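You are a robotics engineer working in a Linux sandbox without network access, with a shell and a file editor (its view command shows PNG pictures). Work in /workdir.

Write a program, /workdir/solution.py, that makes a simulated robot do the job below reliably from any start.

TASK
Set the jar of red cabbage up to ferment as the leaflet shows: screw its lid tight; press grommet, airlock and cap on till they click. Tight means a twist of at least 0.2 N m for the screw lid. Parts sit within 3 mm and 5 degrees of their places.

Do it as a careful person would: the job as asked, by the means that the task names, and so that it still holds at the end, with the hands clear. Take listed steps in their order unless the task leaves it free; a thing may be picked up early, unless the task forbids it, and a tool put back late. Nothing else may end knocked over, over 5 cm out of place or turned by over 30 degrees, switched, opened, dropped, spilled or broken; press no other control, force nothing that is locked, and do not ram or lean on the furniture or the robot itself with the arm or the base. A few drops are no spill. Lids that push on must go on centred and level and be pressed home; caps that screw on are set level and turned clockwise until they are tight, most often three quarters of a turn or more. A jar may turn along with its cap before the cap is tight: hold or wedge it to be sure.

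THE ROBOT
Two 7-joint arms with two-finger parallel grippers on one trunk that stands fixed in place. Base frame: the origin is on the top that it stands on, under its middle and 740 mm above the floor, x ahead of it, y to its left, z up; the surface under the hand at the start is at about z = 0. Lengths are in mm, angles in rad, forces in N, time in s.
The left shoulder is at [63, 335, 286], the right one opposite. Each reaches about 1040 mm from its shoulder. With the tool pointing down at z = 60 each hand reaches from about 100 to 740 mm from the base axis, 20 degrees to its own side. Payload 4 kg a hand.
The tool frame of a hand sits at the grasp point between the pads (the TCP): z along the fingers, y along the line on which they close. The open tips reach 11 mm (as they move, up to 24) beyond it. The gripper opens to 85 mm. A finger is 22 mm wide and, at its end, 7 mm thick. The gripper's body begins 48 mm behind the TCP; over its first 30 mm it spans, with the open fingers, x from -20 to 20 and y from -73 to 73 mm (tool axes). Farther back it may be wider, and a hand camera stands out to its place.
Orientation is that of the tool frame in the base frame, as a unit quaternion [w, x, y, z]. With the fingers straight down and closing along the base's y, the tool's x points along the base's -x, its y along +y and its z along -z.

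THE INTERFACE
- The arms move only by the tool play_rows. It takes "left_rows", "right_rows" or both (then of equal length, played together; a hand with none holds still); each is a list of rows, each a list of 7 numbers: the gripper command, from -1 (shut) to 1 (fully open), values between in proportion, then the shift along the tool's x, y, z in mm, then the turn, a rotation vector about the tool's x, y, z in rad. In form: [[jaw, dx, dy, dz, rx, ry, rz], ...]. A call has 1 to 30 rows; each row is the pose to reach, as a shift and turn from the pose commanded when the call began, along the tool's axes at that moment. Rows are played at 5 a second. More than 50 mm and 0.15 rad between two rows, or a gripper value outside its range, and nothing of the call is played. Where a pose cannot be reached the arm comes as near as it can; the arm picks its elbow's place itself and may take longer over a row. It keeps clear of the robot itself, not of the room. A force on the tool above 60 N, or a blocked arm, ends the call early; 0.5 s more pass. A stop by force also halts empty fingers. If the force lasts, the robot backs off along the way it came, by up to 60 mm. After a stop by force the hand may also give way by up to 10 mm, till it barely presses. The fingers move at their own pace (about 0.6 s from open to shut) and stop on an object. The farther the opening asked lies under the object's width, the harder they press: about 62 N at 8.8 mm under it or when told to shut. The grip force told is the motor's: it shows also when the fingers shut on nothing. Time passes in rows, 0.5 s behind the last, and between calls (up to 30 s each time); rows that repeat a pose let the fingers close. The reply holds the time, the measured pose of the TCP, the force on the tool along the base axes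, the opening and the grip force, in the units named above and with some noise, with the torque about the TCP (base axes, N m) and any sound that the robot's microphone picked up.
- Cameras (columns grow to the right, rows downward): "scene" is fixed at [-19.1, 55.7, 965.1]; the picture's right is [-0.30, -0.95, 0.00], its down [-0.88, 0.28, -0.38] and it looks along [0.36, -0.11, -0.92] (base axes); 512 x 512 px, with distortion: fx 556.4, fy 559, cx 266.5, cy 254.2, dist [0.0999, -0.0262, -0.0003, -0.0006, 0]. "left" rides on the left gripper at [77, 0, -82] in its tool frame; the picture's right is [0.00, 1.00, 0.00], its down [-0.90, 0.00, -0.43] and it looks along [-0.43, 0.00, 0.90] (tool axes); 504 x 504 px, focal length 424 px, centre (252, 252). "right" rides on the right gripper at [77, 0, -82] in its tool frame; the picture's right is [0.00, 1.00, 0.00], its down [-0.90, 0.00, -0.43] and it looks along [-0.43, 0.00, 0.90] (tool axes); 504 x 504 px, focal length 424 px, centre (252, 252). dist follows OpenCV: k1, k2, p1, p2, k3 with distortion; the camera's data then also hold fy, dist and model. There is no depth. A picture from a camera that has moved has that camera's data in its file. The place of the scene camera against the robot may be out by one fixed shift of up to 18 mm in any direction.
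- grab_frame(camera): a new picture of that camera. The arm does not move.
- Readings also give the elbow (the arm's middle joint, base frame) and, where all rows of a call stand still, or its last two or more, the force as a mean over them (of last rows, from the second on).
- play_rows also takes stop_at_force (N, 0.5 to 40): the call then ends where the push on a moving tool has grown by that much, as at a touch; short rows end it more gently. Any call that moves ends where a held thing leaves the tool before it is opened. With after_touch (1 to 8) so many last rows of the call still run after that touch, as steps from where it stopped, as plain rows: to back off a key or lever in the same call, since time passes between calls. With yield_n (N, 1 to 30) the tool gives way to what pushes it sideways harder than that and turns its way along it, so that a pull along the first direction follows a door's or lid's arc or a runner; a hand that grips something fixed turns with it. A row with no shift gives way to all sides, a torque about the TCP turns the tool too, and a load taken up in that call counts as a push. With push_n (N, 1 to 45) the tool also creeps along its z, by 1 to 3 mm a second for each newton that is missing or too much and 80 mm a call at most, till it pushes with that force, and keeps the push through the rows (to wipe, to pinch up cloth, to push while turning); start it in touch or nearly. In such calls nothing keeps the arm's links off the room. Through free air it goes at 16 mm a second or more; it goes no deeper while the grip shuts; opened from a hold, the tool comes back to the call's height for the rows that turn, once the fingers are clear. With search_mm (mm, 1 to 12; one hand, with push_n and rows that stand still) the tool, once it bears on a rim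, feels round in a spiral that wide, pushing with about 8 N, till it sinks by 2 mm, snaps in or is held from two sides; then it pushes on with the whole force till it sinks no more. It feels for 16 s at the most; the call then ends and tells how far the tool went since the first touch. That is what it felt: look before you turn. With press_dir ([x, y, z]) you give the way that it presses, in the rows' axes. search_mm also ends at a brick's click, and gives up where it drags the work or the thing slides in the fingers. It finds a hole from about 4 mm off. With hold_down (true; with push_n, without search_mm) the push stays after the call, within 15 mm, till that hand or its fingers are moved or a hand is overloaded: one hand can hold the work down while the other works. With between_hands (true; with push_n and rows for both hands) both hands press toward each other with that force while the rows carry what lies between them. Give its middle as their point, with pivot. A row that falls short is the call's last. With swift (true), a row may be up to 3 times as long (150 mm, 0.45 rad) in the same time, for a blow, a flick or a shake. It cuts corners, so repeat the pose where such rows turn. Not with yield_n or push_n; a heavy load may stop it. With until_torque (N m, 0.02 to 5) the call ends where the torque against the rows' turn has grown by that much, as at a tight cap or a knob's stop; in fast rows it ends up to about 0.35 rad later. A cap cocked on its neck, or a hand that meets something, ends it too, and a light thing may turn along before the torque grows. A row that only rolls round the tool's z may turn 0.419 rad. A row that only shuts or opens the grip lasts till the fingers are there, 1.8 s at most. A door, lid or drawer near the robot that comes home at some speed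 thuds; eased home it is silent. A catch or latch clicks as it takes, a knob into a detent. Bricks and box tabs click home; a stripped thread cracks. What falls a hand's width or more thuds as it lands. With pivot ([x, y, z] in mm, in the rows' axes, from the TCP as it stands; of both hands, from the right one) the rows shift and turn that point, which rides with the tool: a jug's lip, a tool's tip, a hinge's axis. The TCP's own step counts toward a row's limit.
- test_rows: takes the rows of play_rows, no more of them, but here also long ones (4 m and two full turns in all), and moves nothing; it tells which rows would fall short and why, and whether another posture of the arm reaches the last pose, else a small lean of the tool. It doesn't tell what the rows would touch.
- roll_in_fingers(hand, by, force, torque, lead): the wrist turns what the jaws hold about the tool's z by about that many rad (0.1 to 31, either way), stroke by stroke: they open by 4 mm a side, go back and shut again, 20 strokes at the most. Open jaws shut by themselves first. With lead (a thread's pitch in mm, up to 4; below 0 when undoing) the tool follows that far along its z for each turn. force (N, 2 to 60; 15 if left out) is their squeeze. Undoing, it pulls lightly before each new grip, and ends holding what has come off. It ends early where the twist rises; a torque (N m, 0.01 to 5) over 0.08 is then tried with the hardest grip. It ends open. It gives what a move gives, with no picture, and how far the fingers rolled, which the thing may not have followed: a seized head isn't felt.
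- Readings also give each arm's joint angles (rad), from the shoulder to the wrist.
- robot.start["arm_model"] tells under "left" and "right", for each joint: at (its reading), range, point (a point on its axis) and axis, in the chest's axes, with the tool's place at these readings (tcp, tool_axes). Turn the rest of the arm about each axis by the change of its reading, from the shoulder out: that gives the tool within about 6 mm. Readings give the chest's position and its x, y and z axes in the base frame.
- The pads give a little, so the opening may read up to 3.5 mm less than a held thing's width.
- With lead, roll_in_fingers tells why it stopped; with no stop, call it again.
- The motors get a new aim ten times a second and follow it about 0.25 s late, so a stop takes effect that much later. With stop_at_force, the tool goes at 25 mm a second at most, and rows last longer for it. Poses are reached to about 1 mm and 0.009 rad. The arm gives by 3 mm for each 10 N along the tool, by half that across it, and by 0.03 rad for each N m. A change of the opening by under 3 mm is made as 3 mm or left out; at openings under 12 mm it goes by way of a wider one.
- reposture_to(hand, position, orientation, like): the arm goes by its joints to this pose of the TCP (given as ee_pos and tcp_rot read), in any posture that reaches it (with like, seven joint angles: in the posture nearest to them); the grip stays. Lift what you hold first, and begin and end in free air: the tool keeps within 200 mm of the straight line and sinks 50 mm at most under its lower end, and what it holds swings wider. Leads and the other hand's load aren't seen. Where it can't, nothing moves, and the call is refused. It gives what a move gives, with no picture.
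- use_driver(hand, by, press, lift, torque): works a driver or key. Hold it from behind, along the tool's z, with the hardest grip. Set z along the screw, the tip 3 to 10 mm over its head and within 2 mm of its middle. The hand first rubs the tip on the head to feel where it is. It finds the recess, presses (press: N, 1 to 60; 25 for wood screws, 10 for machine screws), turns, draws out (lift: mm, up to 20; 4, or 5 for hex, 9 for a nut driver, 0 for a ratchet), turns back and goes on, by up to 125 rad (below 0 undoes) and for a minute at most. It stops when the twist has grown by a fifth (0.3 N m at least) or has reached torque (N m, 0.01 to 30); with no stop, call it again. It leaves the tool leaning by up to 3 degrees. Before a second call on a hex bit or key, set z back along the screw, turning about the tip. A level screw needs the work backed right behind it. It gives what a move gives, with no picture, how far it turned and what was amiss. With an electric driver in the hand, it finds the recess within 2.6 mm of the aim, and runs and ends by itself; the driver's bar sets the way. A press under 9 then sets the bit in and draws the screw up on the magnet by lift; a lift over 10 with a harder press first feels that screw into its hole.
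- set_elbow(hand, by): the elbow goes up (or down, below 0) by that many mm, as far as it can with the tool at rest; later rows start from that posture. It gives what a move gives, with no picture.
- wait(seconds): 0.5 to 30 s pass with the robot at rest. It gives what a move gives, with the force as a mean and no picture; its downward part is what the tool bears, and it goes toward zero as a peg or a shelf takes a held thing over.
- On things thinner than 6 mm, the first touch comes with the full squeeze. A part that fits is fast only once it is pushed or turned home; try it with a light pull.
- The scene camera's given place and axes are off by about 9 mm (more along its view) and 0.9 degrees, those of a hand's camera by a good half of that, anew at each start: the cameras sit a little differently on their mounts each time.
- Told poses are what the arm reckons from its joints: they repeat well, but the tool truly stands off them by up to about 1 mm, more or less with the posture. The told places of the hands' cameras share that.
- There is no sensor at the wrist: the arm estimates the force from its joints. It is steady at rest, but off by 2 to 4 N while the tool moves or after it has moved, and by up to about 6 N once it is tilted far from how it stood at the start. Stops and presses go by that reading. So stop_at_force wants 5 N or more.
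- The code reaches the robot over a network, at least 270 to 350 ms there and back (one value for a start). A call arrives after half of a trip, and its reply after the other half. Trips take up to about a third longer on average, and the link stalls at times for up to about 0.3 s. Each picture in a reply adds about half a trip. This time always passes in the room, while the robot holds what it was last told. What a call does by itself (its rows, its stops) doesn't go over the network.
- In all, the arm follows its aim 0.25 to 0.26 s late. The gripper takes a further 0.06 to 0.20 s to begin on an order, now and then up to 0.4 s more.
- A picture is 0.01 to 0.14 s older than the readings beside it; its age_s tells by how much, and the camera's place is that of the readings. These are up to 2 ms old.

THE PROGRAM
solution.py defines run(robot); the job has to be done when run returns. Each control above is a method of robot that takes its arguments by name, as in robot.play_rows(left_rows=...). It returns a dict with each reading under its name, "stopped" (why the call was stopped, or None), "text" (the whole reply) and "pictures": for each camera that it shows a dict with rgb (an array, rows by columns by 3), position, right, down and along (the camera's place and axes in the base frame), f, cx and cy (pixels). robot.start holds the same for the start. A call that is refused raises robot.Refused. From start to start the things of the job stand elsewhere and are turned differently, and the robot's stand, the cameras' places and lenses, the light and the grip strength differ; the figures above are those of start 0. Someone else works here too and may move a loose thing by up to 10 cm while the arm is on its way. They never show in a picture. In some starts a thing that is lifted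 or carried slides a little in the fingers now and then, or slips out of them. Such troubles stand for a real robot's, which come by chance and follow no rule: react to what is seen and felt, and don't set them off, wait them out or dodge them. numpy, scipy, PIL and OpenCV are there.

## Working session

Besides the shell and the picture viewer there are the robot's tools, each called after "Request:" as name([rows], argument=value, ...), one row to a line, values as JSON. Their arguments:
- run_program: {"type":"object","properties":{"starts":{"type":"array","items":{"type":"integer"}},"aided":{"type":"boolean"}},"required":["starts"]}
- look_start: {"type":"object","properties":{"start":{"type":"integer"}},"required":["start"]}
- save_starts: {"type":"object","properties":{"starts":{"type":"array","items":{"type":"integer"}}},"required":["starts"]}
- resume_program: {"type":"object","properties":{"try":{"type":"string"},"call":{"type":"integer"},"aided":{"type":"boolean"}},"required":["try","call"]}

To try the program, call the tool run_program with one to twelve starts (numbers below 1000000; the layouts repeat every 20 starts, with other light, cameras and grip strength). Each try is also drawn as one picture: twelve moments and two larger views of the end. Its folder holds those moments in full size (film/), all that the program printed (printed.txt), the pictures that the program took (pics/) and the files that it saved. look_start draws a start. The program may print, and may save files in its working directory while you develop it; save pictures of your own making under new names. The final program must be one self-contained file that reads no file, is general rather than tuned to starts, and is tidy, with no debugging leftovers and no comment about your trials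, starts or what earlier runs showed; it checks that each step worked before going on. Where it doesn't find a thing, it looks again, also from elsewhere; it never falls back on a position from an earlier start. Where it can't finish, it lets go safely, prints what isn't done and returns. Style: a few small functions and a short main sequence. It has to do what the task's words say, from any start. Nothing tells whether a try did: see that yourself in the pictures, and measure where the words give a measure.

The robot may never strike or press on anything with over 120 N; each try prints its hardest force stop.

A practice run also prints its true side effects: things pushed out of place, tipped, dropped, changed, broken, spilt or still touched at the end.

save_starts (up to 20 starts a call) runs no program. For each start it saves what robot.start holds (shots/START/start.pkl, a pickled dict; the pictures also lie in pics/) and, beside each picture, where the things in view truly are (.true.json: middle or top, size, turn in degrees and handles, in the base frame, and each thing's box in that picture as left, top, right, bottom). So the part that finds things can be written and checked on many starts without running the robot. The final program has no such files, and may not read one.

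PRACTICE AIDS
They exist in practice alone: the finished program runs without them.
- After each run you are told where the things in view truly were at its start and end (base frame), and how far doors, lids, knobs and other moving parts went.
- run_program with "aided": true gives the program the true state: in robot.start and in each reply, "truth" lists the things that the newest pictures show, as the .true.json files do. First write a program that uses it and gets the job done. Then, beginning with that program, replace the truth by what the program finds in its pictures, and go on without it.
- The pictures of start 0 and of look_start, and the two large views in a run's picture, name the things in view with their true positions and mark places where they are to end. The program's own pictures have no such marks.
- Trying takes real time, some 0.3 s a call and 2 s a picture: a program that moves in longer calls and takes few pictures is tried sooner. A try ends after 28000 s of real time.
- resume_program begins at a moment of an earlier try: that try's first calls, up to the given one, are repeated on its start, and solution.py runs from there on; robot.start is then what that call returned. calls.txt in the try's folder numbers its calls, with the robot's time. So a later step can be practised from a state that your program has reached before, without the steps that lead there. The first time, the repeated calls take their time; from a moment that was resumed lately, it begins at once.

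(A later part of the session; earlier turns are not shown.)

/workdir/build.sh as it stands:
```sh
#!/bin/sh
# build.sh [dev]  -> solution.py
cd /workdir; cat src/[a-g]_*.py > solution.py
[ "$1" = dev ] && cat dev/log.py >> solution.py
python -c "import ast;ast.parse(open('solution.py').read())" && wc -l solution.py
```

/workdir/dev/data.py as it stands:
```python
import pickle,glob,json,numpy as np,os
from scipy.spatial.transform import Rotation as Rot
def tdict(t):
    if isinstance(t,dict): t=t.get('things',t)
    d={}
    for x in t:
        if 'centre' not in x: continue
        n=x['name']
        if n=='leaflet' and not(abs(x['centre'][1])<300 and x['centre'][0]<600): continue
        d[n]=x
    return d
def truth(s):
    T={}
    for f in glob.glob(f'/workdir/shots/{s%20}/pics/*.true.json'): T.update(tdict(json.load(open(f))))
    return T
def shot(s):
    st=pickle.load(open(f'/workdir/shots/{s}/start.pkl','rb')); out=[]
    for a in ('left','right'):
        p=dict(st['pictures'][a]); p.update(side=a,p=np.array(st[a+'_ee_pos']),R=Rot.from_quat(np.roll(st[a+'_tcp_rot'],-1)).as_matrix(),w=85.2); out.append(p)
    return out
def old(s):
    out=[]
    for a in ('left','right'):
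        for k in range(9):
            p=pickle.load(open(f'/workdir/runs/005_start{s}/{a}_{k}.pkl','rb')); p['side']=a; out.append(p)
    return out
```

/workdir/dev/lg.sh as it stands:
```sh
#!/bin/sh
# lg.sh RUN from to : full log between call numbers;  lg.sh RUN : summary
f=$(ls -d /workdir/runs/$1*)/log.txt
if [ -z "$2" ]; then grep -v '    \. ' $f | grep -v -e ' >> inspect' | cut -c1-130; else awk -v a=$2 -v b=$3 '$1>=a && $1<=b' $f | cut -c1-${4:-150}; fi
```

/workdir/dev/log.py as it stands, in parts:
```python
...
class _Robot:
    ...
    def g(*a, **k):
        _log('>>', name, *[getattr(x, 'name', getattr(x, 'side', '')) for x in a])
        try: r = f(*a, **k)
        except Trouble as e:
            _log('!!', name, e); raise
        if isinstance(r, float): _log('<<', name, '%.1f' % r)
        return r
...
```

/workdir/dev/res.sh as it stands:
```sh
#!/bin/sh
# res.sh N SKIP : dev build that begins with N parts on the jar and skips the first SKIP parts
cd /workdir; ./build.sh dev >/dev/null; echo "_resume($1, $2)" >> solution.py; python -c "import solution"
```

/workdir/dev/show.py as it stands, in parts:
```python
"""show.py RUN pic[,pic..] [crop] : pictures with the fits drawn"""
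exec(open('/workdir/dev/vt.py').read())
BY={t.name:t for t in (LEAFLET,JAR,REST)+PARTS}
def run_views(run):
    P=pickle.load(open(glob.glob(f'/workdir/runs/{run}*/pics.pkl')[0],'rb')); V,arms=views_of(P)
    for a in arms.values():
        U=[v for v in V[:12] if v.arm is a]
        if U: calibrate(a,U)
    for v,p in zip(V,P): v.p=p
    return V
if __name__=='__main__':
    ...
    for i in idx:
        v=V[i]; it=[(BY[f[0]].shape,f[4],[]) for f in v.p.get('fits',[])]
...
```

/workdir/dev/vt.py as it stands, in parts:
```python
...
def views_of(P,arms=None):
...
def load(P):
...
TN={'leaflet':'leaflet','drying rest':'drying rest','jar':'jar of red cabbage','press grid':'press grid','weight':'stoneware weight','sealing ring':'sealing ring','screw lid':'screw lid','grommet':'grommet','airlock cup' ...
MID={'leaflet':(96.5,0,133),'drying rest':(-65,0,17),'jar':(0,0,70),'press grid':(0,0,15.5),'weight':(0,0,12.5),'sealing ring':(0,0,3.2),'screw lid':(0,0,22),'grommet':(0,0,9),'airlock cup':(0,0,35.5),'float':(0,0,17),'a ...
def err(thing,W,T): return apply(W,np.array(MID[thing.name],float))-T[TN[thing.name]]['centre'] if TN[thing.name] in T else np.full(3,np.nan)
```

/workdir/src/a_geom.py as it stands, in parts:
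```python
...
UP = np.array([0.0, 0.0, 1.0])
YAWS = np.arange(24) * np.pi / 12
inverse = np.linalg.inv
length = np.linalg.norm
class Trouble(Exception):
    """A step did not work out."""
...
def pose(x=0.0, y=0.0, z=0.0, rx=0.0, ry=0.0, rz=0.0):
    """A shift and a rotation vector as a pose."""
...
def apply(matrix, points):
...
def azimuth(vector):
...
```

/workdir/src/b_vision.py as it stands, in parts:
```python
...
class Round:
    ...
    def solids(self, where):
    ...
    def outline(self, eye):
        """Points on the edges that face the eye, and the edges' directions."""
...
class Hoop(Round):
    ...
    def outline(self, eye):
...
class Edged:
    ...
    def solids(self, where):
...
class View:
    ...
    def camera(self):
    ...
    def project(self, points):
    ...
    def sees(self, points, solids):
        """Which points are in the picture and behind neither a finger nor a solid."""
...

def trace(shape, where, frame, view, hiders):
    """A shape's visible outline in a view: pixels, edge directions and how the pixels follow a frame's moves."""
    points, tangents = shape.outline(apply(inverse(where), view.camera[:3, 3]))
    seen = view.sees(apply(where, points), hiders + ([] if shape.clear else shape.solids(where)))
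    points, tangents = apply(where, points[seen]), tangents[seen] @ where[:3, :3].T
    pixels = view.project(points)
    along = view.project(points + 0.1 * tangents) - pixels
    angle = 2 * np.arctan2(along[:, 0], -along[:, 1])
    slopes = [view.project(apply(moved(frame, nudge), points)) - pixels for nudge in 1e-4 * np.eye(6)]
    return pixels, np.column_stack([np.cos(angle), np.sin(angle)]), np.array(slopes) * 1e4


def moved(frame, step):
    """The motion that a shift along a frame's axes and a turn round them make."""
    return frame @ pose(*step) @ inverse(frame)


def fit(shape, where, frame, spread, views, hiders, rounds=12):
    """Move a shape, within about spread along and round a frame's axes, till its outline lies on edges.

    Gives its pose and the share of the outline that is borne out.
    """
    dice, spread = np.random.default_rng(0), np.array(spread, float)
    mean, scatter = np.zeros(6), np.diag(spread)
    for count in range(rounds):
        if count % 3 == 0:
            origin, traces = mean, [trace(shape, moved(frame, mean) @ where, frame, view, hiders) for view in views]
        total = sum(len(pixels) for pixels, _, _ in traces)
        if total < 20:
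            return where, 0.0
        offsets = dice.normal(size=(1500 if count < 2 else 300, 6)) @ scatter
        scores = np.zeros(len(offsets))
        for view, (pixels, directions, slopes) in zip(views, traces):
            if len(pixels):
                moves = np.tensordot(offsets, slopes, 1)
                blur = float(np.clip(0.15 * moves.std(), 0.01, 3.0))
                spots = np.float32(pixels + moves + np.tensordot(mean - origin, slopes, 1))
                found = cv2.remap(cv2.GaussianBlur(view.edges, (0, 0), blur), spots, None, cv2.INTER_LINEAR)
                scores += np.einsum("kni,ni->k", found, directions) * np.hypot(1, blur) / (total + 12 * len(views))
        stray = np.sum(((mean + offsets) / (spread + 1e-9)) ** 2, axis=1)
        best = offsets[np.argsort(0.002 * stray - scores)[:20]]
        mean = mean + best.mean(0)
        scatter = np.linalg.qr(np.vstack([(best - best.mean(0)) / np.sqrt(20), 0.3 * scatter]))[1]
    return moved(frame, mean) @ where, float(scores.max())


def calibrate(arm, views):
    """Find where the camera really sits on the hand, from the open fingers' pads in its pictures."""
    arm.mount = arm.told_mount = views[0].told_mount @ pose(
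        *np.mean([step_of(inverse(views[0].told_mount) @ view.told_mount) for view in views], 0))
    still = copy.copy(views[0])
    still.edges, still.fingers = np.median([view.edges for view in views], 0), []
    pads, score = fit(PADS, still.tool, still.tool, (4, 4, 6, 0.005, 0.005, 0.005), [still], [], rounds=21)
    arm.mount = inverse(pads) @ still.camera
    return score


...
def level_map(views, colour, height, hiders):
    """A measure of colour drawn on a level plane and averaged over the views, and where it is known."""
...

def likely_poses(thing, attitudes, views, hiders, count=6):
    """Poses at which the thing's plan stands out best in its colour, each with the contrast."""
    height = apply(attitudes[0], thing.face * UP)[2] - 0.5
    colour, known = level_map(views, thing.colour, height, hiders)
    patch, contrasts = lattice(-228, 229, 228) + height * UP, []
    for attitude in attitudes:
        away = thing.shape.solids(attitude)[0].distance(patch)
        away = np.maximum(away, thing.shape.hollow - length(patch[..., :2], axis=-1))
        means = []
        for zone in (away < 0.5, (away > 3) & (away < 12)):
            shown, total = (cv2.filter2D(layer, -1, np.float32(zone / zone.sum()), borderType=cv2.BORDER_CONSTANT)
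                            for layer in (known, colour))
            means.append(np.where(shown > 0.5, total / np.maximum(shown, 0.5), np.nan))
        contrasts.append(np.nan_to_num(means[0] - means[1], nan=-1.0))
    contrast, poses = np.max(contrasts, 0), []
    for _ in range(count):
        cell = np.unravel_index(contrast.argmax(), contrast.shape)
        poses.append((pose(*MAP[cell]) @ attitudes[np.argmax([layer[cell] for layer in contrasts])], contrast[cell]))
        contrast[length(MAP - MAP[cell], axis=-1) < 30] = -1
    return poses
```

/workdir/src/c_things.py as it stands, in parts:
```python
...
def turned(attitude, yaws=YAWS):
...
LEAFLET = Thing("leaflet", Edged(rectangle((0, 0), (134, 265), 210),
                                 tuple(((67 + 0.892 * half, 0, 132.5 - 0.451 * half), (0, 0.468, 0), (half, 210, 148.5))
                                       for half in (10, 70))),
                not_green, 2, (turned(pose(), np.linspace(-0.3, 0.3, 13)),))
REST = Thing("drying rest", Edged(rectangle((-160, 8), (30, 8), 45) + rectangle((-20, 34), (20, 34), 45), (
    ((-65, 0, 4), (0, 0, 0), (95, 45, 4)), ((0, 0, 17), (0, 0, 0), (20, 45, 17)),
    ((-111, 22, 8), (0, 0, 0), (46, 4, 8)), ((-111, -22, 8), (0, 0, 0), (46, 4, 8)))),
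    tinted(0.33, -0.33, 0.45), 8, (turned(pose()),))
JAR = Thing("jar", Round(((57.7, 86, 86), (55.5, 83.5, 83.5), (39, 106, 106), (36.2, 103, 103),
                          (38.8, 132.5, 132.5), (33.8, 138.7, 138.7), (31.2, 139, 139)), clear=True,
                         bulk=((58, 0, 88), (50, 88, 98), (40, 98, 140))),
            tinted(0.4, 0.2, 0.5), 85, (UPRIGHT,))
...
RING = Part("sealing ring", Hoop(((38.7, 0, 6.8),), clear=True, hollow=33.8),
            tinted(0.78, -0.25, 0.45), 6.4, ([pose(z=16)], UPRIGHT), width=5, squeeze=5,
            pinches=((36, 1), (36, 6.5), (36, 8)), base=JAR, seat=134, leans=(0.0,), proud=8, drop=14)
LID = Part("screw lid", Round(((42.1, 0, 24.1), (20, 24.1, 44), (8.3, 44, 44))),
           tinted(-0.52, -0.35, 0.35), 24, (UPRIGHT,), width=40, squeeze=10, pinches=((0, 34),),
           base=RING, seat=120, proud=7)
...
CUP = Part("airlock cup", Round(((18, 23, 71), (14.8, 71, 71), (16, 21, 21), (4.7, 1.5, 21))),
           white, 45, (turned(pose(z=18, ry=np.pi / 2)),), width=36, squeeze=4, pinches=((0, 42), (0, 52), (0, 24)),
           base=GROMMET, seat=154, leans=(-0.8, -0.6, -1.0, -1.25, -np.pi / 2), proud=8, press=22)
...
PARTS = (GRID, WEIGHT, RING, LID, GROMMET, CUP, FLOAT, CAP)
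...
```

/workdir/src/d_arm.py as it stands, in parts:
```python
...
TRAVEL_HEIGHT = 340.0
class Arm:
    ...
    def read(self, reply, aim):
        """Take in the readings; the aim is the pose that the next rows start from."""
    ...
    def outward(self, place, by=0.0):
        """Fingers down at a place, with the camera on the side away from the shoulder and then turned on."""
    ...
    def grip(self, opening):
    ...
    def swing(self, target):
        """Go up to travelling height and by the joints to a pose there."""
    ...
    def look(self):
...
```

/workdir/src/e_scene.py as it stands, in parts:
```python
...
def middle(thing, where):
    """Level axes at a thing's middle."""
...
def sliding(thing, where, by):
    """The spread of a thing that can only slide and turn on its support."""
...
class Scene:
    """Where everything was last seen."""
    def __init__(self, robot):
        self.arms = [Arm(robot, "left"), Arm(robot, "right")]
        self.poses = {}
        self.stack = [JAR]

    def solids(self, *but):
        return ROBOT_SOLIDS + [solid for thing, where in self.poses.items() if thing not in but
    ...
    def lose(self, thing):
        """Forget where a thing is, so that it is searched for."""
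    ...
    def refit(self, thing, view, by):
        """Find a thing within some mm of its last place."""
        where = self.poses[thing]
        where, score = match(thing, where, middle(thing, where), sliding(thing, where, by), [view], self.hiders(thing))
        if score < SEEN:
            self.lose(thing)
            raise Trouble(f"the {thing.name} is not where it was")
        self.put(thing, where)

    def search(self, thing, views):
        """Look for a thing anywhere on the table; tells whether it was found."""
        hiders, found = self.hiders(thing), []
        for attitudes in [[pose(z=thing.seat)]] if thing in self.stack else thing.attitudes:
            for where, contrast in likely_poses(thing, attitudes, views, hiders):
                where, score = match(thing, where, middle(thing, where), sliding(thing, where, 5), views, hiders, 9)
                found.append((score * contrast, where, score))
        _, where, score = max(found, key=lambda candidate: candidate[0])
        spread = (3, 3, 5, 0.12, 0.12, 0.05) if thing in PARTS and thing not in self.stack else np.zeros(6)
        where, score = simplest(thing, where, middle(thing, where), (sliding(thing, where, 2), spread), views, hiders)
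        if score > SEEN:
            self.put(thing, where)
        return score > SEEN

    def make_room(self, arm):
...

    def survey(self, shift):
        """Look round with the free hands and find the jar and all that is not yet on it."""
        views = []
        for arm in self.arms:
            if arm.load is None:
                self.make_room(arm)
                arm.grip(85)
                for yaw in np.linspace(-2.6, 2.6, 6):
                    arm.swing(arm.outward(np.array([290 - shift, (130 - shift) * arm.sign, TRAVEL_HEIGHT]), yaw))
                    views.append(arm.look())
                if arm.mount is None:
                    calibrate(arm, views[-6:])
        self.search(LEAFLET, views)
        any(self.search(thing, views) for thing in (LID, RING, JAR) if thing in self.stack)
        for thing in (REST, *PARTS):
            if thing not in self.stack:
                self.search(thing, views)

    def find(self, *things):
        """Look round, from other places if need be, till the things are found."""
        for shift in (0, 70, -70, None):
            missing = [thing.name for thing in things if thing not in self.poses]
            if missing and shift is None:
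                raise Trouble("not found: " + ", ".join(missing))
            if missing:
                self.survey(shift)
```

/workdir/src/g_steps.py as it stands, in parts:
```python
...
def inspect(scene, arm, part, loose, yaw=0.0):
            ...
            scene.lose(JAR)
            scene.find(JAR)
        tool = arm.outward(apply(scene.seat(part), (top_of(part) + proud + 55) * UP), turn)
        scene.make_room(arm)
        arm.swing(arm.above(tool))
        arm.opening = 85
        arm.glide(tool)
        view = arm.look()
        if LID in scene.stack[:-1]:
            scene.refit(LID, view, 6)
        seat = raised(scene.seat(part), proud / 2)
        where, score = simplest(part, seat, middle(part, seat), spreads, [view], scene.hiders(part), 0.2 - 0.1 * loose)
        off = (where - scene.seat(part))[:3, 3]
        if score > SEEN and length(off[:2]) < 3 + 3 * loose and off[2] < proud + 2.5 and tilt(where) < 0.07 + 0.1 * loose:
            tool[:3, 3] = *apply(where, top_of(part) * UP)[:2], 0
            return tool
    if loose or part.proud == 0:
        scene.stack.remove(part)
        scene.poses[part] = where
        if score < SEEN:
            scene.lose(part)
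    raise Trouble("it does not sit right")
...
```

View /workdir/tmp/m.png

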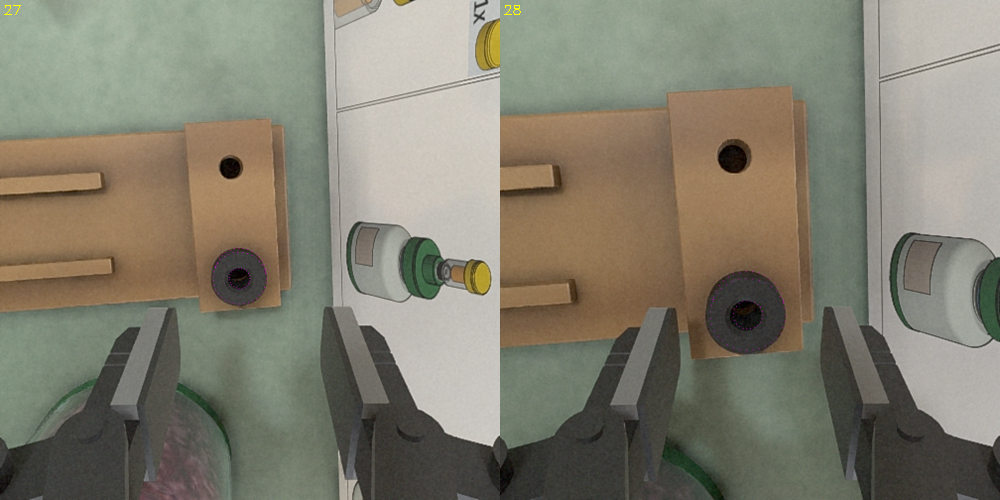

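```bash
cd /workdir && cat dev/dims.py; dev/lg.sh 029 | grep "search" | cut -c1-140; python - <<'E'
import pickle,glob,cv2,numpy as np
P=pickle.load(open('runs/029_start3/pics.pkl','rb'))
ims=[]
for i,c in ((28,(247,315)),(3,None),(30,None)):
    p=P[i]; g=[x for x in p['truth'] if x['name']=='grommet'][0]; print(g)
    d=np.array(g['centre'])-p['position']; u=p['cx']+p['f']*d@p['right']/(d@p['along']); v=p['cy']+p['f']*d@p['down']/(d@p['along'])
    h=int(22*p['f']/(d@p['along']))
    a=cv2.getRectSubPix(p['rgb'],(2*h,2*h),(float(u),float(v)))
    ims.append(cv2.resize((255*(a/255)**0.5).astype(np.uint8),(400,400),interpolation=cv2.INTER_CUBIC))
cv2.imwrite('tmp/m.png',np.hstack(ims)[...,::-1])
E
```

```text
"""refine shape dims on logged pictures with true heights"""
exec(open('/workdir/dev/show.py').read().split("if __name__")[0])
from scipy.optimize import minimize
def cases(runs,name,maxd=330):
    out=[]
    for r in runs:
        V=run_views(r)
        for i,v in enumerate(V):
            t=v.truth.get(TN[name])
            fs=[f for f in v.p.get('fits',[]) if f[0]==name]
            if t is None or not fs or fs[-1][5]<0.3: continue
            if name!='airlock cup' and t['tilt']%180>0: continue
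            W=fs[-1][4].copy()
            if name!='airlock cup': W[:3,:3]=np.eye(3)
            W[:3,3]+=t['centre']-apply(W,np.array(MID[name],float))
            if abs(W[2,3])<1.1 and name!='airlock cup': W[2,3]=0
            hid=[s for n,w in v.p['poses'].items() if n!=name and not(name in v.p['stack'] and n in v.p['stack']) for s in BY[n].shape.solids(w)]
            out.append((r,i,v,W,hid))
    return out
def resid(shape,W,v,hid,r=2.0):
    px,d,sl=trace(shape,W,pose(*W[:3,3]),v,hid)
    ang=np.arctan2(d[:,1],d[:,0])/2; n=np.column_stack([np.cos(ang),np.sin(ang)]); t=np.arange(-r-1,r+1.01,0.25)
    S=np.einsum('kni,ni->kn',cv2.remap(v.edges,np.float32(px+t[:,None,None]*n),None,cv2.INTER_CUBIC),d)
    return S[len(t)//2].sum()/(len(px)+12)
def tune(name,make,x0,runs,rounds=2,steps=None):
    C=cases(runs,name); x=np.array(x0,float); print(name,len(C),'cases')
    for k in range(rounds):
        Ws=[fit(make(x),W,pose(*W[:3,3]),(1.5,1.5,0,0,0,0),[v],hid)[0] for _,_,v,W,hid in C]
        f=lambda x:-np.mean([resid(make(x),W,c[2],c[4]) for c,W in zip(C,Ws)])
        for i in range(len(x)):
            g=np.arange(-1.5,1.51,0.15) if k==0 else np.arange(-0.4,0.41,0.1); s=[f(x+d*np.eye(len(x))[i]) for d in g]; x[i]+=g[np.argmin(s)]
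        print(' ',x.round(2),'score %.3f'%-f(x))
    E=[]
    for _,_,v,W,hid in C:
        W2,sc=fit(make(x),W,pose(*W[:3,3]),(2,2,3,.03,.03,0),[v],hid); E.append(np.r_[(W2-W)[:3,3],np.degrees(abs(tilt(W2)-tilt(W))),sc])
    E=np.array(E); print('  free fit: mean',E.mean(0),'std',E.std(0)); return x
SH={'press grid':(lambda x:Round(((x[0],0,x[1]),(x[2],x[1],x[1]),(x[3],x[1],x[4]),(x[5],31,31)),hollow=23),[29,3.8,23.7,6,28,3.7]),
 'weight':(lambda x:Round(((x[0],x[4],x[1]),(x[2],x[1],25),(x[3],25,25))),[27.8,11,11.7,7.3,0]),
 'sealing ring':(lambda x:Hoop(((x[0],3.2-x[2],3.2+x[2]),),clear=True,hollow=x[1]),[38.4,33.8,3.2]),
 'screw lid':(lambda x:Round(((x[0],0,x[1]),(x[2],x[1],44),(x[3],44,44))),[42.4,24,20,8.2]),
 'grommet':(lambda x:Round(((x[0],x[1],18),(x[2],18,18))),[12.9,7.5,5]),
 'float':(lambda x:Round(((x[0],0,x[1]),)),[10.9,34]),
 'airlock cap':(lambda x:Round(((x[0],x[1],x[2]),)),[21.5,0,15])}
if __name__=='__main__':
    for n in sys.argv[2].split(','):
        n=[k for k in SH if n in k][0]; tune(n,*SH[n],sys.argv[1].split(','))
 29   441 search leaflet (array([518.6, 165.8, 133. ]), 0)  43 33 33 31 34 5 43 43
 29   441 search screw lid (array([301. ,  63.5, 142. ]), 0)  29 7 20 7 6 0 29 29
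 29   441 search drying rest (array([300.6, 210.4,  17. ]), 0)  41 24 18 17 28 17 41 41
 29   441 search grommet (array([368.4, 187.3,  26.9]), 5)  35 6 5 6 4 5 35 56
 29   441 search airlock cup (array([432.6, 356.9,   6.7]), 87)  19 21 16 0 0 11 21 35
 29   441 search float (array([ 30.6, 125.4,  17. ]), 0)  35 6 5 0 0 0 35 38
 29   441 search airlock cap (array([190.6,  56.2,   7.5]), 0)  44 0 0 0 44 0 44 50
110   695 search leaflet (array([518.6, 166.4, 133. ]), 0)  44 35 35 35 33 4 44 44
110   695 search screw lid (array([300.4,  66.2, 142. ]), 0)  49 49 9 7 6 5 49 49
110   695 search drying rest (array([300.9, 210.2,  17. ]), 0)  43 24 17 18 19 17 43 43
110   695 search grommet (array([368.3, 187.1,  27.4]), 4)  35 7 5 6 4 5 35 59
110   695 search airlock cup (array([431.9, 356. ,   8.2]), 85)  21 22 20 0 0 10 22 36
110   695 search float (array([ 31.2, 125.7,  17. ]), 0)  36 5 0 0 0 0 36 39
110   695 search airlock cap (array([191. ,  55.9,   7.5]), 0)  45 0 0 0 0 0 45 50
{'name': 'grommet', 'centre': [367.0, 185.0, 36.0], 'size': [26.0, 25.0, 18.0], 'yaw': -89.0, 'tilt': 0, 'foot_top_z': [27.0, 45.0]}
{'name': 'grommet', 'centre': [367.0, 185.0, 36.0], 'size': [26.0, 25.0, 18.0], 'yaw': -89.0, 'tilt': 0, 'foot_top_z': [27.0, 45.0]}
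{'name': 'grommet', 'centre': [368.0, 186.0, 36.0], 'size': [26.0, 25.0, 18.0], 'yaw': -91.0, 'tilt': 0, 'foot_top_z': [27.0, 45.0]}
```

View /workdir/tmp/m.png

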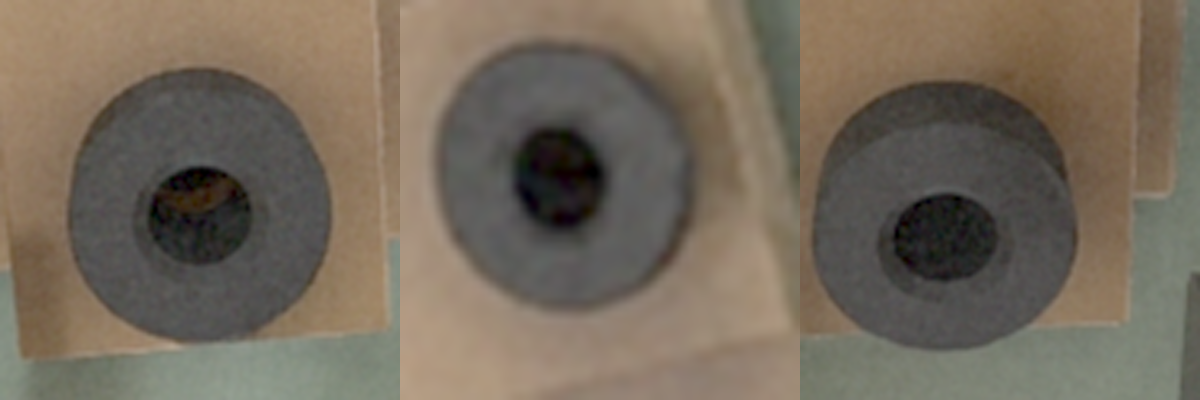

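```bash
cd /workdir && dev/lg.sh 028_start3 | grep "search" | head -11 | cut -c1-140; cat tmp/u3.py; python - <<'E'
import pickle,glob,cv2,numpy as np
P=pickle.load(open('runs/028_start3/pics.pkl','rb'))
ims=[]
c=np.array([272,357,18.])
for i,p in enumerate(P[:12]):
    d=c-p['position']; u=p['cx']+p['f']*d@p['right']/(d@p['along']); v=p['cy']+p['f']*d@p['down']/(d@p['along'])
    print(i,round(u),round(v),round(np.linalg.norm(d)))
    if -20<u<524 and -20<v<524:
        im=p['rgb'].copy(); cv2.circle(im,(int(u),int(v)),45,(255,0,255),1); ims.append(im)
cv2.imwrite('tmp/m.png',np.hstack(ims)[...,::-1])
E
```

```text
 29    80 search leaflet (array([518.7, 166.4, 133. ]), 0)  44 35 34 32 36 5 44 44
 29    80 search jar (array([300.7,  64.3,  70. ]), 0)  26 10 22 26 8 6 26 26
 29    80 search drying rest (array([300.3, 210.6,  17. ]), 0)  44 23 27 17 13 13 44 44
 29    80 search press grid (array([ 402.6, -175.8,   15.5]), 0)  53 4 6 2 6 4 53 54
 29    80 search weight (array([ 304.2, -235.5,   12.5]), 0)  59 7 9 6 15 3 59 64
 29    80 search sealing ring (array([255.3, 211. ,  19.2]), 0)  45 0 0 0 0 0 0 0 0 0 0 0 45 50
 29    80 search screw lid (array([172.1, -58.9,  22. ]), 0)  56 42 16 13 13 3 56 60
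 29    80 search grommet (array([368.4, 187.4,  26.7]), 7)  41 7 4 7 4 5 41 55
 29    80 search airlock cup (array([432.1, 356.6,   7.3]), 89)  17 18 20 0 0 12 20 33
 29    80 search float (array([ 30. , 125.5,  17. ]), 0)  36 6 0 0 0 0 36 38
 29    80 search airlock cap (array([191. ,  56.4,   7.5]), 0)  49 0 0 0 0 0 49 51
exec(open('/workdir/dev/vt.py').read())
def blank():
    S=Scene.__new__(Scene); S.poses={}; S.stack=[JAR]; return S
_fit=fit; _lp=likely_poses; LOG=[]
def fit(*a,**k):
    r=_fit(*a,**k); LOG.append(r[1]); return r
CON=[]
def likely_poses(*a,**k):
    r=_lp(*a,**k); CON.extend(c for _,c in r); return r
def detect(V,T,verbose=True):
    S=blank()
    for th in (LEAFLET,JAR,REST)+PARTS:
        LOG.clear(); CON.clear(); t0=time.time(); ok=S.search(th,V)
        if verbose: print('%-13s'%th.name,'err',err(th,S.poses[th],T).round(1) if ok else None,np.array(LOG)[:6],np.array(CON)[:6],'%.1fs'%(time.time()-t0))
    return S
if __name__=='__main__':
    for s,P in [(0,pickle.load(open('runs/018_start0/survey.pkl','rb'))),(9,[p for i,p in enumerate(old(9)) if i%9<6])]:
        V,arms=load(P); S=detect(V,truth(s)); pickle.dump({k.name:v for k,v in S.poses.items()},open(f'tmp/poses{s}.pkl','wb'))
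0 502 77 460
1 397 290 495
2 200 332 504
3 32 203 479
4 42 -67 442
5 326 -176 431
6 369 473 689
7 16 429 680
8 -305 51 628
9 -122 -829 579
10 799 -567 589
11 730 207 645
```

View /workdir/tmp/m.png

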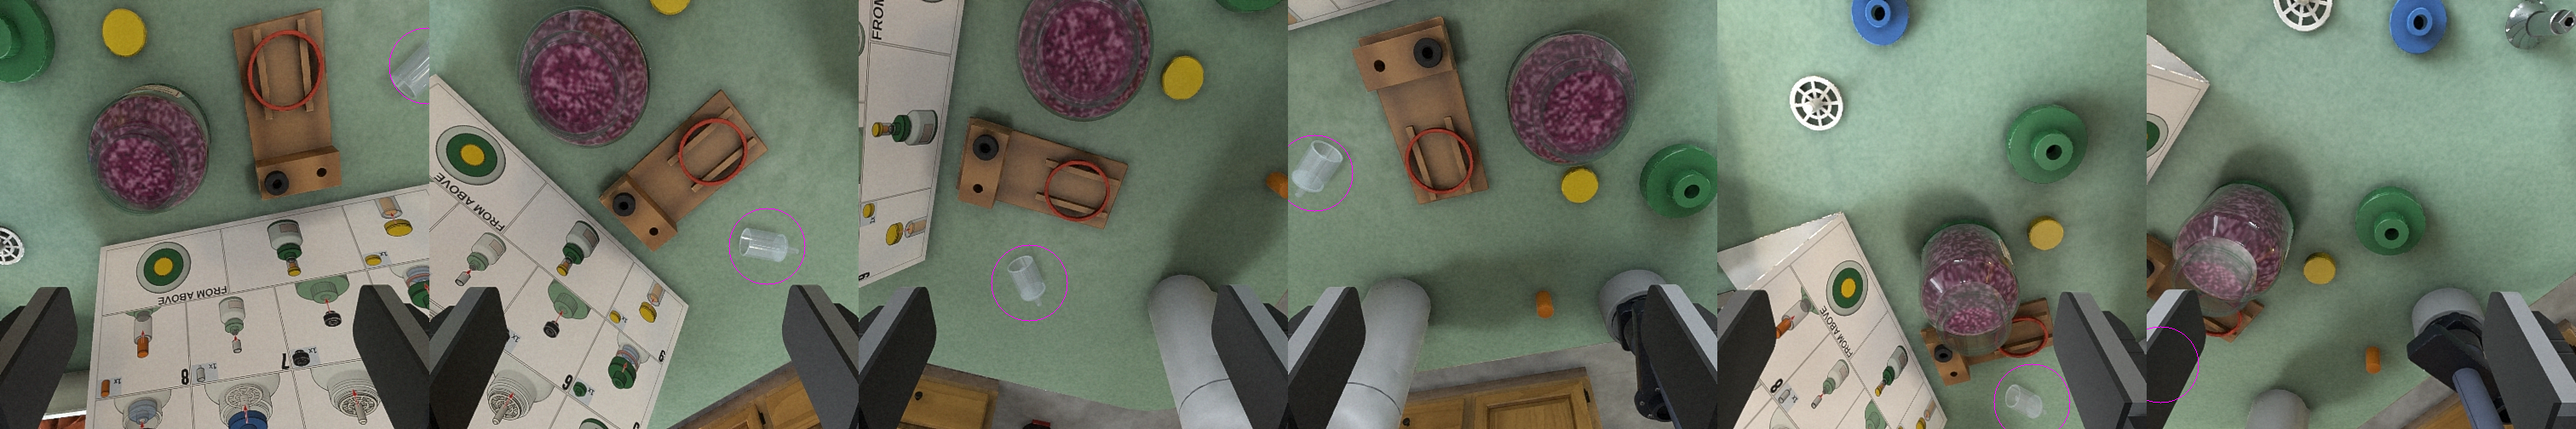

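```bash
cd /workdir && python - <<'E'
s=open('src/b_vision.py').read()
a=s.index('def trace('); b=s.index('def calibrate')
s=s[:a]+'''def moved(frame, step):
    """The motion that a shift along a frame's axes and a turn round them make."""
    return frame @ pose(*step) @ inverse(frame)


def trace(shape, where, frame, view, hiders):
    """A shape's visible outline in a view: pixels, edge directions and how the pixels follow a frame's moves."""
    points, tangents = shape.outline(apply(inverse(where), view.camera[:3, 3]))
    seen = view.sees(apply(where, points), hiders + ([] if shape.clear else shape.solids(where)))
    points, tangents = apply(where, points[seen]), tangents[seen] @ where[:3, :3].T
    pixels = view.project(points)
    along = view.project(points + 0.1 * tangents) - pixels
    angle = 2 * np.arctan2(along[:, 0], -along[:, 1])
    slopes = [view.project(apply(moved(frame, nudge), points)) - pixels for nudge in 1e-4 * np.eye(6)]
    return pixels, np.column_stack([np.cos(angle), np.sin(angle)]), np.array(slopes) * 1e4


def align(sightings, spread, rounds):
    """The step, within about spread, that lays outlines best on edges, and the share of them borne out.

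    A sighting is a shape, its pose, the frame along and round whose axes it moves, a view and what may hide it.
    """
    dice, spread = np.random.default_rng(0), np.array(spread, float)
    mean, scatter = np.zeros(6), np.diag(spread)
    for count in range(rounds):
        if count % 3 == 0:
            origin, traces = mean, [(view, *trace(shape, moved(frame, mean) @ where, frame, view, hiders))
                                    for shape, where, frame, view, hiders in sightings]
        total = sum(len(pixels) for _, pixels, _, _ in traces)
        if total < 20:
            return np.zeros(6), 0.0
        offsets = dice.normal(size=(1500 if count < 2 else 300, 6)) @ scatter
        scores = np.zeros(len(offsets))
        for view, pixels, directions, slopes in traces:
            if len(pixels):
                moves = np.tensordot(offsets, slopes, 1)
                blur = float(np.clip(0.15 * moves.std(), 0.01, 3.0))
                spots = np.float32(pixels + moves + np.tensordot(mean - origin, slopes, 1))
                found = cv2.remap(cv2.GaussianBlur(view.edges, (0, 0), blur), spots, None, cv2.INTER_LINEAR)
                scores += np.einsum("kni,ni->k", found, directions) * np.hypot(1, blur) / (total + 12 * len(traces))
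        stray = np.sum(((mean + offsets) / (spread + 1e-9)) ** 2, axis=1)
        best = offsets[np.argsort(0.002 * stray - scores)[:20]]
        mean = mean + best.mean(0)
        scatter = np.linalg.qr(np.vstack([(best - best.mean(0)) / np.sqrt(20), 0.3 * scatter]))[1]
    return mean, float(scores.max())


def fit(shape, where, frame, spread, views, hiders, rounds=12):
    """Move a shape along and round a frame's axes till its outline lies on edges; gives its pose and score."""
    step, score = align([(shape, where, frame, view, hiders) for view in views], spread, rounds)
    return moved(frame, step) @ where, score


'''+s[b:]
open('src/b_vision.py','w').write(s)
E
cat > tmp/u7.py <<'E'
exec(open('/workdir/dev/vt.py').read())
BY={t.name:t for t in (LEAFLET,JAR,REST)+PARTS}
def blank():
    S=Scene.__new__(Scene); S.poses={}; S.stack=[JAR]; return S
def true_up(S,arm,views):
    step,sc=align([(th.shape,w,v.tool,v,S.hiders(th)) for v in views if v.arm is arm for th,w in S.poses.items()],(0,0,0,.012,.012,.005),9)
    arm.mount=inverse(pose(*step))@arm.mount
    return np.degrees(step[3:]),round(sc,3)
def close_err(V):
    E=[]
    for v in V[12:]:
        for f in v.p.get('fits',[]):
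            th=BY[f[0]]; t=v.truth.get(TN[th.name])
            if t is None or f[5]<0.3 or v.p['load'] is not None and th.name not in v.p['stack'] or t['tilt']%180>0: continue
            W=pose(*t['centre'][:2],round(t['centre'][2]-MID[th.name][2]))
            W2,sc=fit(th.shape,W,W,(2,2,0,0,0,0),[v],[]); E.append(np.r_[(W2-W)[:2,3],sc,v.arm is V[0].arm])
    E=np.array(E); return [(E[E[:,3]==k,:3].mean(0),E[E[:,3]==k,:2].std(0)) for k in (1,0) if (E[:,3]==k).any()]
for run in sys.argv[1:]:
    P=pickle.load(open(glob.glob(f'/workdir/runs/{run}*/pics.pkl')[0],'rb')); V,arms=views_of(P)
    for v,p in zip(V,P): v.p=p
    for a in arms.values(): calibrate(a,[v for v in V[:12] if v.arm is a])
    T={}; [T.update(v.truth) for v in V[:12]]
    S=blank(); U=V[:12]
    for th in (LEAFLET,JAR,REST)+PARTS:
        if th.name in P[12]['poses'] and th is not CUP:
            W=P[12]['poses'][th.name].copy()
            if th in PARTS: W=pose(*apply(W,th.face*UP)[:2],th.attitudes[0][0][2,3])
            S.poses[th]=W
    print(run,close_err(V))
    for k in range(4):
        out=[]
        for th,W in S.poses.items():
            S.poses[th],sc=fit(th.shape,W,middle(th,W),sliding(th,W,2),U,S.hiders(th),9); out.append('%d:%.1f'%(100*sc,length(err(th,S.poses[th],T)[:2])))
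        t0=time.time(); print(' ',*out,[true_up(S,a,U) for a in arms.values()] if k<3 else '','%.1fs'%(time.time()-t0))
    print(run,close_err(V))
E
python tmp/u7.py 028_start3 028_start2 020 2>&1 | sed 's/array//g' | cut -c1-230
```

```text
028_start3 [(([-0.15,  0.4 ,  0.62]), ([0.43, 0.39])), (([-0.29,  0.32,  0.66]), ([0.27, 0.27]))]
  44:0.8 26:0.4 44:0.8 53:1.2 59:1.0 45:1.2 56:1.4 41:1.2 36:0.5 49:1.1 [(([ 0.  ,  0.23, -0.04]), 0.474), (([-0.01,  0.01, -0.03]), 0.504)] 3.0s
  49:1.0 28:0.7 63:0.2 58:1.2 64:1.0 52:0.4 69:1.3 74:0.9 42:0.8 60:1.0 [(([-0.  ,  0.03, -0.02]), 0.511), (([-0.  ,  0.01, -0.02]), 0.507)] 3.9s
  47:1.1 28:0.8 65:0.1 58:1.1 65:1.1 52:0.4 70:1.4 76:0.8 42:0.9 61:1.0 [(([ 0., -0., -0.]), 0.511), (([ 0.  , -0.  , -0.01]), 0.509)] 4.1s
  47:1.1 28:0.8 65:0.1 58:1.1 65:1.1 52:0.4 70:1.4 76:0.9 42:0.9 61:1.0  0.0s
028_start3 [(([-0.26,  0.4 ,  0.62]), ([0.47, 0.5 ])), (([-0.3 ,  0.29,  0.66]), ([0.27, 0.28]))]
028_start2 [(([ 0.92, -0.03,  0.63]), ([0.38, 0.4 ])), (([ 0.47, -0.36,  0.65]), ([0.18, 0.38]))]
  46:2.4 26:1.5 54:1.1 48:1.7 58:1.4 49:0.7 64:1.3 63:0.8 47:1.3 56:1.2 [(([-0.08,  0.06, -0.05]), 0.434), (([ 0.  ,  0.03, -0.04]), 0.499)] 3.4s
  46:2.5 26:1.1 58:1.1 49:1.7 61:1.4 51:0.9 68:1.2 69:0.8 48:1.5 59:1.1 [(([-0.  ,  0.01, -0.03]), 0.444), (([ 0.  ,  0.01, -0.05]), 0.496)] 3.3s
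  46:2.6 26:1.1 58:1.1 50:1.7 61:1.3 51:1.0 69:1.2 69:0.8 48:1.6 59:1.1 [(([ 0.  , -0.  , -0.02]), 0.447), (([ 0.  ,  0.  , -0.03]), 0.496)] 5.4s
  46:2.6 26:1.1 58:1.1 50:1.7 61:1.2 51:1.0 69:1.2 69:0.8 48:1.6 60:1.1  0.0s
028_start2 [(([ 0.89, -0.01,  0.63]), ([0.43, 0.36])), (([ 0.49, -0.4 ,  0.65]), ([0.2 , 0.33]))]
020 [(([0.33, 0.58, 0.7 ]), ([0.46, 0.37])), (([ 0.35, -0.22,  0.69]), ([0.24, 0.31]))]
  37:8.2 25:1.3 53:1.3 34:0.4 49:0.6 41:1.0 56:0.2 55:1.0 45:1.0 50:0.5 [(([-0.17, -0.06, -0.19]), 0.471), (([ 0.02, -0.16,  0.  ]), 0.5)] 3.4s
  45:8.1 30:0.8 66:1.1 53:0.5 65:0.4 47:1.2 76:0.3 66:1.1 55:1.1 59:0.8 [(([-0.  , -0.01, -0.05]), 0.501), (([-0.  , -0.01,  0.05]), 0.51)] 3.4s
  46:10.3 31:0.7 67:1.1 54:0.5 65:0.3 47:1.2 77:0.3 67:1.0 55:1.2 58:0.7 [(([ 0.  , -0.  , -0.02]), 0.504), (([ 0.  , -0.  ,  0.02]), 0.512)] 3.8s
  46:10.4 31:0.7 68:1.1 54:0.6 64:0.3 47:1.2 77:0.3 68:1.0 55:1.2 57:0.7  0.0s
020 [(([0.37, 0.54, 0.71]), ([0.25, 0.27])), (([ 0.53, -0.11,  0.69]), ([0.13, 0.17]))]
```

```bash
cd /workdir && python - <<'E'
def sub(f,a,b,n=1):
    s=open(f).read(); assert a in s,(f,a); open(f,'w').write(s.replace(a,b,n))
s=open('src/e_scene.py').read()
a=s.index('    def survey('); b=s.index('    def find(')
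s=s[:a]+'''    def true_up(self, arm, views):
        """Turn a camera about the pads so that its views agree on where the things are."""
        step, _ = align([(thing.shape, where, view.tool, view, self.hiders(thing)) for view in views if view.arm is arm
                         for thing, where in self.poses.items()], (0, 0, 0, 0.012, 0.012, 0.005), 9)
        arm.mount = inverse(pose(*step)) @ arm.mount

    def search_all(self, views):
        self.search(LEAFLET, views)
        any(self.search(thing, views) for thing in (LID, RING, JAR) if thing in self.stack)
        for thing in (REST, *PARTS):
            if thing not in self.stack:
                self.search(thing, views)

    def survey(self, shift):
        """Look round with the free hands and find the jar and all that is not yet on it."""
        views, untried = [], [arm for arm in self.arms if arm.mount is None]
        for arm in self.arms:
            if arm.load is None:
                self.make_room(arm)
                arm.grip(85)
                for yaw in np.linspace(-2.6, 2.6, 6):
                    arm.swing(arm.outward(np.array([290 - shift, (130 - shift) * arm.sign, TRAVEL_HEIGHT]), yaw))
                    views.append(arm.look())
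                if arm in untried:
                    calibrate(arm, views[-6:])
        self.search_all(views)
        if untried:
            for arm in untried:
                self.true_up(arm, views)
            self.search_all(views)

'''+s[b:]
open('src/e_scene.py','w').write(s)
sub('src/e_scene.py','''        self.stack = [JAR]
''','''        self.stack = [JAR]
        self.misses = []            # things that a close look did not bear out, and where
''')
sub('src/e_scene.py','''            self.lose(thing)
            raise Trouble(f"the {thing.name} is not''','''            self.lose(thing)
            self.misses.append((thing, where))
            raise Trouble(f"the {thing.name} is not''')
sub('src/e_scene.py','''                found.append((score * contrast, where, score))
        _, where, score = max(''','''                misses = sum(other is thing and length((place - where)[:3, 3]) < 20 for other, place in self.misses)
                found.append((score * contrast * 0.3 ** misses, where))
        _, where = max(''')
sub('src/e_scene.py','''(sliding(thing, where, 2), spread), views, hiders)''','''(sliding(thing, where, 2), spread), views,
                                hiders, 0.15)''')
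sub('src/g_steps.py','if LID in scene.stack[:-1]:','if LID in scene.stack and not (part is LID and loose):')
sub('src/g_steps.py','length(off[:2]) < 3 + 3 * loose','length(off[:2]) < 4 + 2 * loose')
E
cat > tmp/u8.py <<'E'
exec(open('/workdir/dev/vt.py').read())
_m=match; LOG=[]; _lp=likely_poses; CON=[]
def match(*a,**k):
    r=_m(*a,**k); LOG.append(r[1]); return r
def likely_poses(*a,**k):
    r=_lp(*a,**k); CON.extend(c for _,c in r); return r
_s=Scene.search; OUT={}
def search(self,th,V):
    LOG.clear(); CON.clear(); r=_s(self,th,V); OUT[th]=(list(LOG),list(CON)); return r
Scene.search=search
for run in sys.argv[1:]:
    P=pickle.load(open(glob.glob(f'/workdir/runs/{run}*/pics.pkl')[0],'rb')); V,arms=views_of(P[:12])
    for a in arms.values(): calibrate(a,[v for v in V if v.arm is a])
    T={}; [T.update(v.truth) for v in V]
    S=Scene.__new__(Scene); S.poses={}; S.stack=[JAR]; S.misses=[]; t0=time.time()
    S.search_all(V); [S.true_up(a,V) for a in arms.values()]; S.search_all(V)
    out=[]
    for th,(L,C) in OUT.items():
        rank=np.sort(np.array(L[:len(C)])*C)[::-1]; e=length(err(th,S.poses[th],T)) if th in S.poses else -1
        out.append('%s %d %.0f'%(th.name[-4:],100*L[-2],e)+(' !%.2f'%(rank[1]/rank[0]) if rank[1]>0.5*rank[0] else ''))
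    print(run,' | '.join(out),'%.0fs'%(time.time()-t0))
E
python tmp/u8.py 028_start3 028_start2 020 2>&1 | cut -c1-230; dev/res.sh 4 4
```

```text
028_start3 flet 49 1 !0.90 | jar 28 1 | rest 63 0 | grid 58 1 | ight 64 1 | ring 52 0 |  lid 69 1 | mmet 74 1 |  cup 25 157 !0.98 | loat 42 1 |  cap 60 1 94s
028_start2 flet 46 3 !0.62 | jar 26 1 | rest 58 1 | grid 49 2 | ight 61 1 | ring 51 1 |  lid 68 1 | mmet 68 1 |  cup 55 1 !0.73 | loat 48 2 |  cap 59 1 91s
020 flet 48 3 !0.71 | jar 30 1 | rest 67 1 !0.69 | grid 53 1 | ight 65 1 | ring 47 1 |  lid 76 0 | mmet 66 1 |  cup 57 2 !0.89 | loat 55 1 |  cap 58 1 96s
```

```bash
cd /workdir && cat > tmp/u9.py <<'E'
exec(open('/workdir/dev/vt.py').read())
import cProfile,pstats
def prep(run):
    P=pickle.load(open(glob.glob(f'/workdir/runs/{run}*/pics.pkl')[0],'rb')); V,arms=views_of(P[:12])
    for a in arms.values(): calibrate(a,[v for v in V if v.arm is a])
    T={}; [T.update(v.truth) for v in V]
    S=Scene.__new__(Scene); S.poses={}; S.stack=[JAR]; S.misses=[]
    BY={t.name:t for t in (LEAFLET,JAR,REST)+PARTS}
    for n,W in P[12]['poses'].items():
        th=BY[n]
        if th is not CUP: S.poses[th]=pose(*apply(W,th.face*UP)[:2],th.attitudes[0][0][2,3]) if th in PARTS else W
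    [S.true_up(a,V) for a in arms.values()]
    return S,V,T
if __name__=='__main__':
  ims=[]
  for run in sys.argv[1:]:
    S,V,T=prep(run); hid=S.hiders(CUP); print(run,T['airlock cup']['centre'])
    t0=time.time(); C=likely_poses(CUP,CUP.attitudes[0],V,hid); print('%.1fs'%(time.time()-t0))
    for W,c in C:
        W2,sc=match(CUP,W,middle(CUP,W),sliding(CUP,W,5),V,hid,9); print('  ',apply(W,35.5*UP)[:2],'%.0f'%np.degrees(azimuth(W[:,2])),'c %.2f'%c,'->',apply(W2,35.5*UP)[:2],'%.0f'%np.degrees(azimuth(W2[:,2])),'%.2f'%sc)
    col,kn=level_map(V,CUP.colour,17.5,hid); ims.append(np.uint8(40*kn+215*col).T[::-1,::-1])
  cv2.imwrite('tmp/m.png',cv2.resize(np.vstack(ims),None,fx=2,fy=2))
E
python tmp/u9.py 028_start3 020
```

```text
028_start3 [272.0, 357.0, 18.0]
1.6s
   [423.19 337.29] 75 c 0.62 -> [429.24 337.18] 92 0.25
   [423.19 361.71] -75 c 0.62 -> [428.83 351.79] -88 0.25
   [433.9 358.9] -135 c 0.61 -> [448.75 371.55] -139 0.23
   [417.74 344.75] 30 c 0.60 -> [420.82 348.8 ] 37 0.00
   [417.74 351.25] -30 c 0.57 -> [432.1  356.11] -33 0.00
   [437.26 338.75] 150 c 0.56 -> [450.55 344.76] 141 0.12
020 [247.0, 191.0, 18.0]
1.5s
   [244.9 193.1] 135 c 0.79 -> [247.91 192.29] 142 0.58
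   [447.  279.5] -90 c 0.78 -> [447.13 275.2 ] -89 0.22
   [447.  257.5] 90 c 0.78 -> [447.16 254.8 ] 90 0.26
   [229.1 208.9] -45 c 0.78 -> [230.8  205.74] -38 0.52
   [458.26 279.25] -150 c 0.72 -> [469.72 272.94] -163 0.20
   [439.1 265.1] 45 c 0.70 -> [437.99 267.07] 36 0.00
```

View /workdir/tmp/m.png

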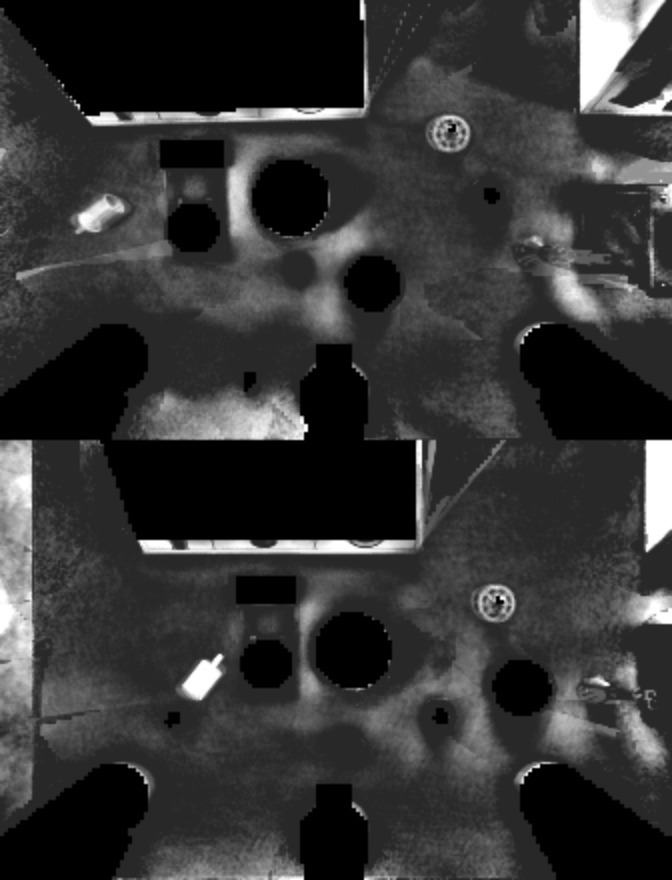

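```bash
cd /workdir && python - <<'E'
def sub(f,a,b,n=1):
    s=open(f).read(); assert a in s,(f,a); open(f,'w').write(s.replace(a,b,n))
sub('src/c_things.py','''tuple(((67 + 0.892 * half, 0, 132.5 - 0.451 * half), (0, 0.468, 0), (half, 210, 148.5))
                                       for half in (10, 70))),''','''(((76, 0, 128), (0, 0.468, 0), (10, 210, 148.5)),
                                  ((129, 0, 101), (0, 0.468, 0), (70, 210, 148.5)),
                                  ((100, 0, 10), (0, 0, 0), (100, 213, 12)))),''')
sub('src/c_things.py','''white, 45, (turned(pose(z=18, ry=np.pi / 2)),), width=36''','''white, 45, tuple(turned(pose(-45, 0, 18, ry=np.pi / 2), yaws) for yaws in np.split(YAWS, 2)),
           width=36''')
sub('src/b_vision.py','''hiders, count=6):''','''hiders):''')
sub('src/b_vision.py','''    for _ in range(count):
        cell''','''    floor = contrast.max() / 2
    while len(poses) < 5 and contrast.max() > floor:
        cell''')
sub('src/b_vision.py','''< 30] = -1''','''< 35] = -1''')
sub('src/e_scene.py','''        _, where = max(found, key=lambda candidate: candidate[0])
''','''        if not found:
            return False
        _, where = max(found, key=lambda candidate: candidate[0])
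''')
sub('tmp/u8.py',"if rank[1]>0.5*rank[0]","if len(rank)>1 and rank[1]>0.5*rank[0]")
E
python -m cProfile -s tottime tmp/u8.py 028_start3 2>&1 | cut -c1-200 | head -22
```

```text
028_start3 flet 45 1 !0.70 | jar 28 1 | rest 63 0 | grid 58 1 | ight 64 1 | ring 51 1 |  lid 69 1 | mmet 73 1 |  cup 53 1 !0.64 | loat 42 1 |  cap 60 1 74s
         16320398 function calls (16305711 primitive calls) in 75.728 seconds

   Ordered by: internal time

   ncalls  tottime  percall  cumtime  percall filename:lineno(function)
   704710   16.376    0.000   16.376    0.000 {method 'reduce' of 'numpy.ufunc' objects}
   186912    6.647    0.000   18.407    0.000 <string>:79(blocks)
     9765    5.841    0.001    5.841    0.001 {GaussianBlur}
    10053    5.730    0.001    5.730    0.001 {remap}
      110    4.952    0.045   44.241    0.402 <string>:150(align)
      560    3.321    0.006    3.321    0.006 {filter2D}
   471585    3.079    0.000    3.079    0.000 <string>:38(apply)
     6458    2.731    0.000   25.804    0.004 <string>:119(sees)
      444    2.712    0.006    2.712    0.006 {medianBlur}
   347655    2.357    0.000    5.331    0.000 _linalg.py:557(inv)
    19482    2.011    0.000    2.293    0.000 numeric.py:1002(tensordot)
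      708    1.946    0.003    1.946    0.003 <string>:6(<lambda>)
     9741    1.895    0.000    3.301    0.000 _methods.py:150(_var)
     9741    1.221    0.000    1.221    0.000 {built-in method numpy._core._multiarray_umath.c_einsum}
    49890    1.140    0.000    3.600    0.000 <string>:115(project)
     3504    0.808    0.000    2.629    0.001 <string>:16(outline)
```

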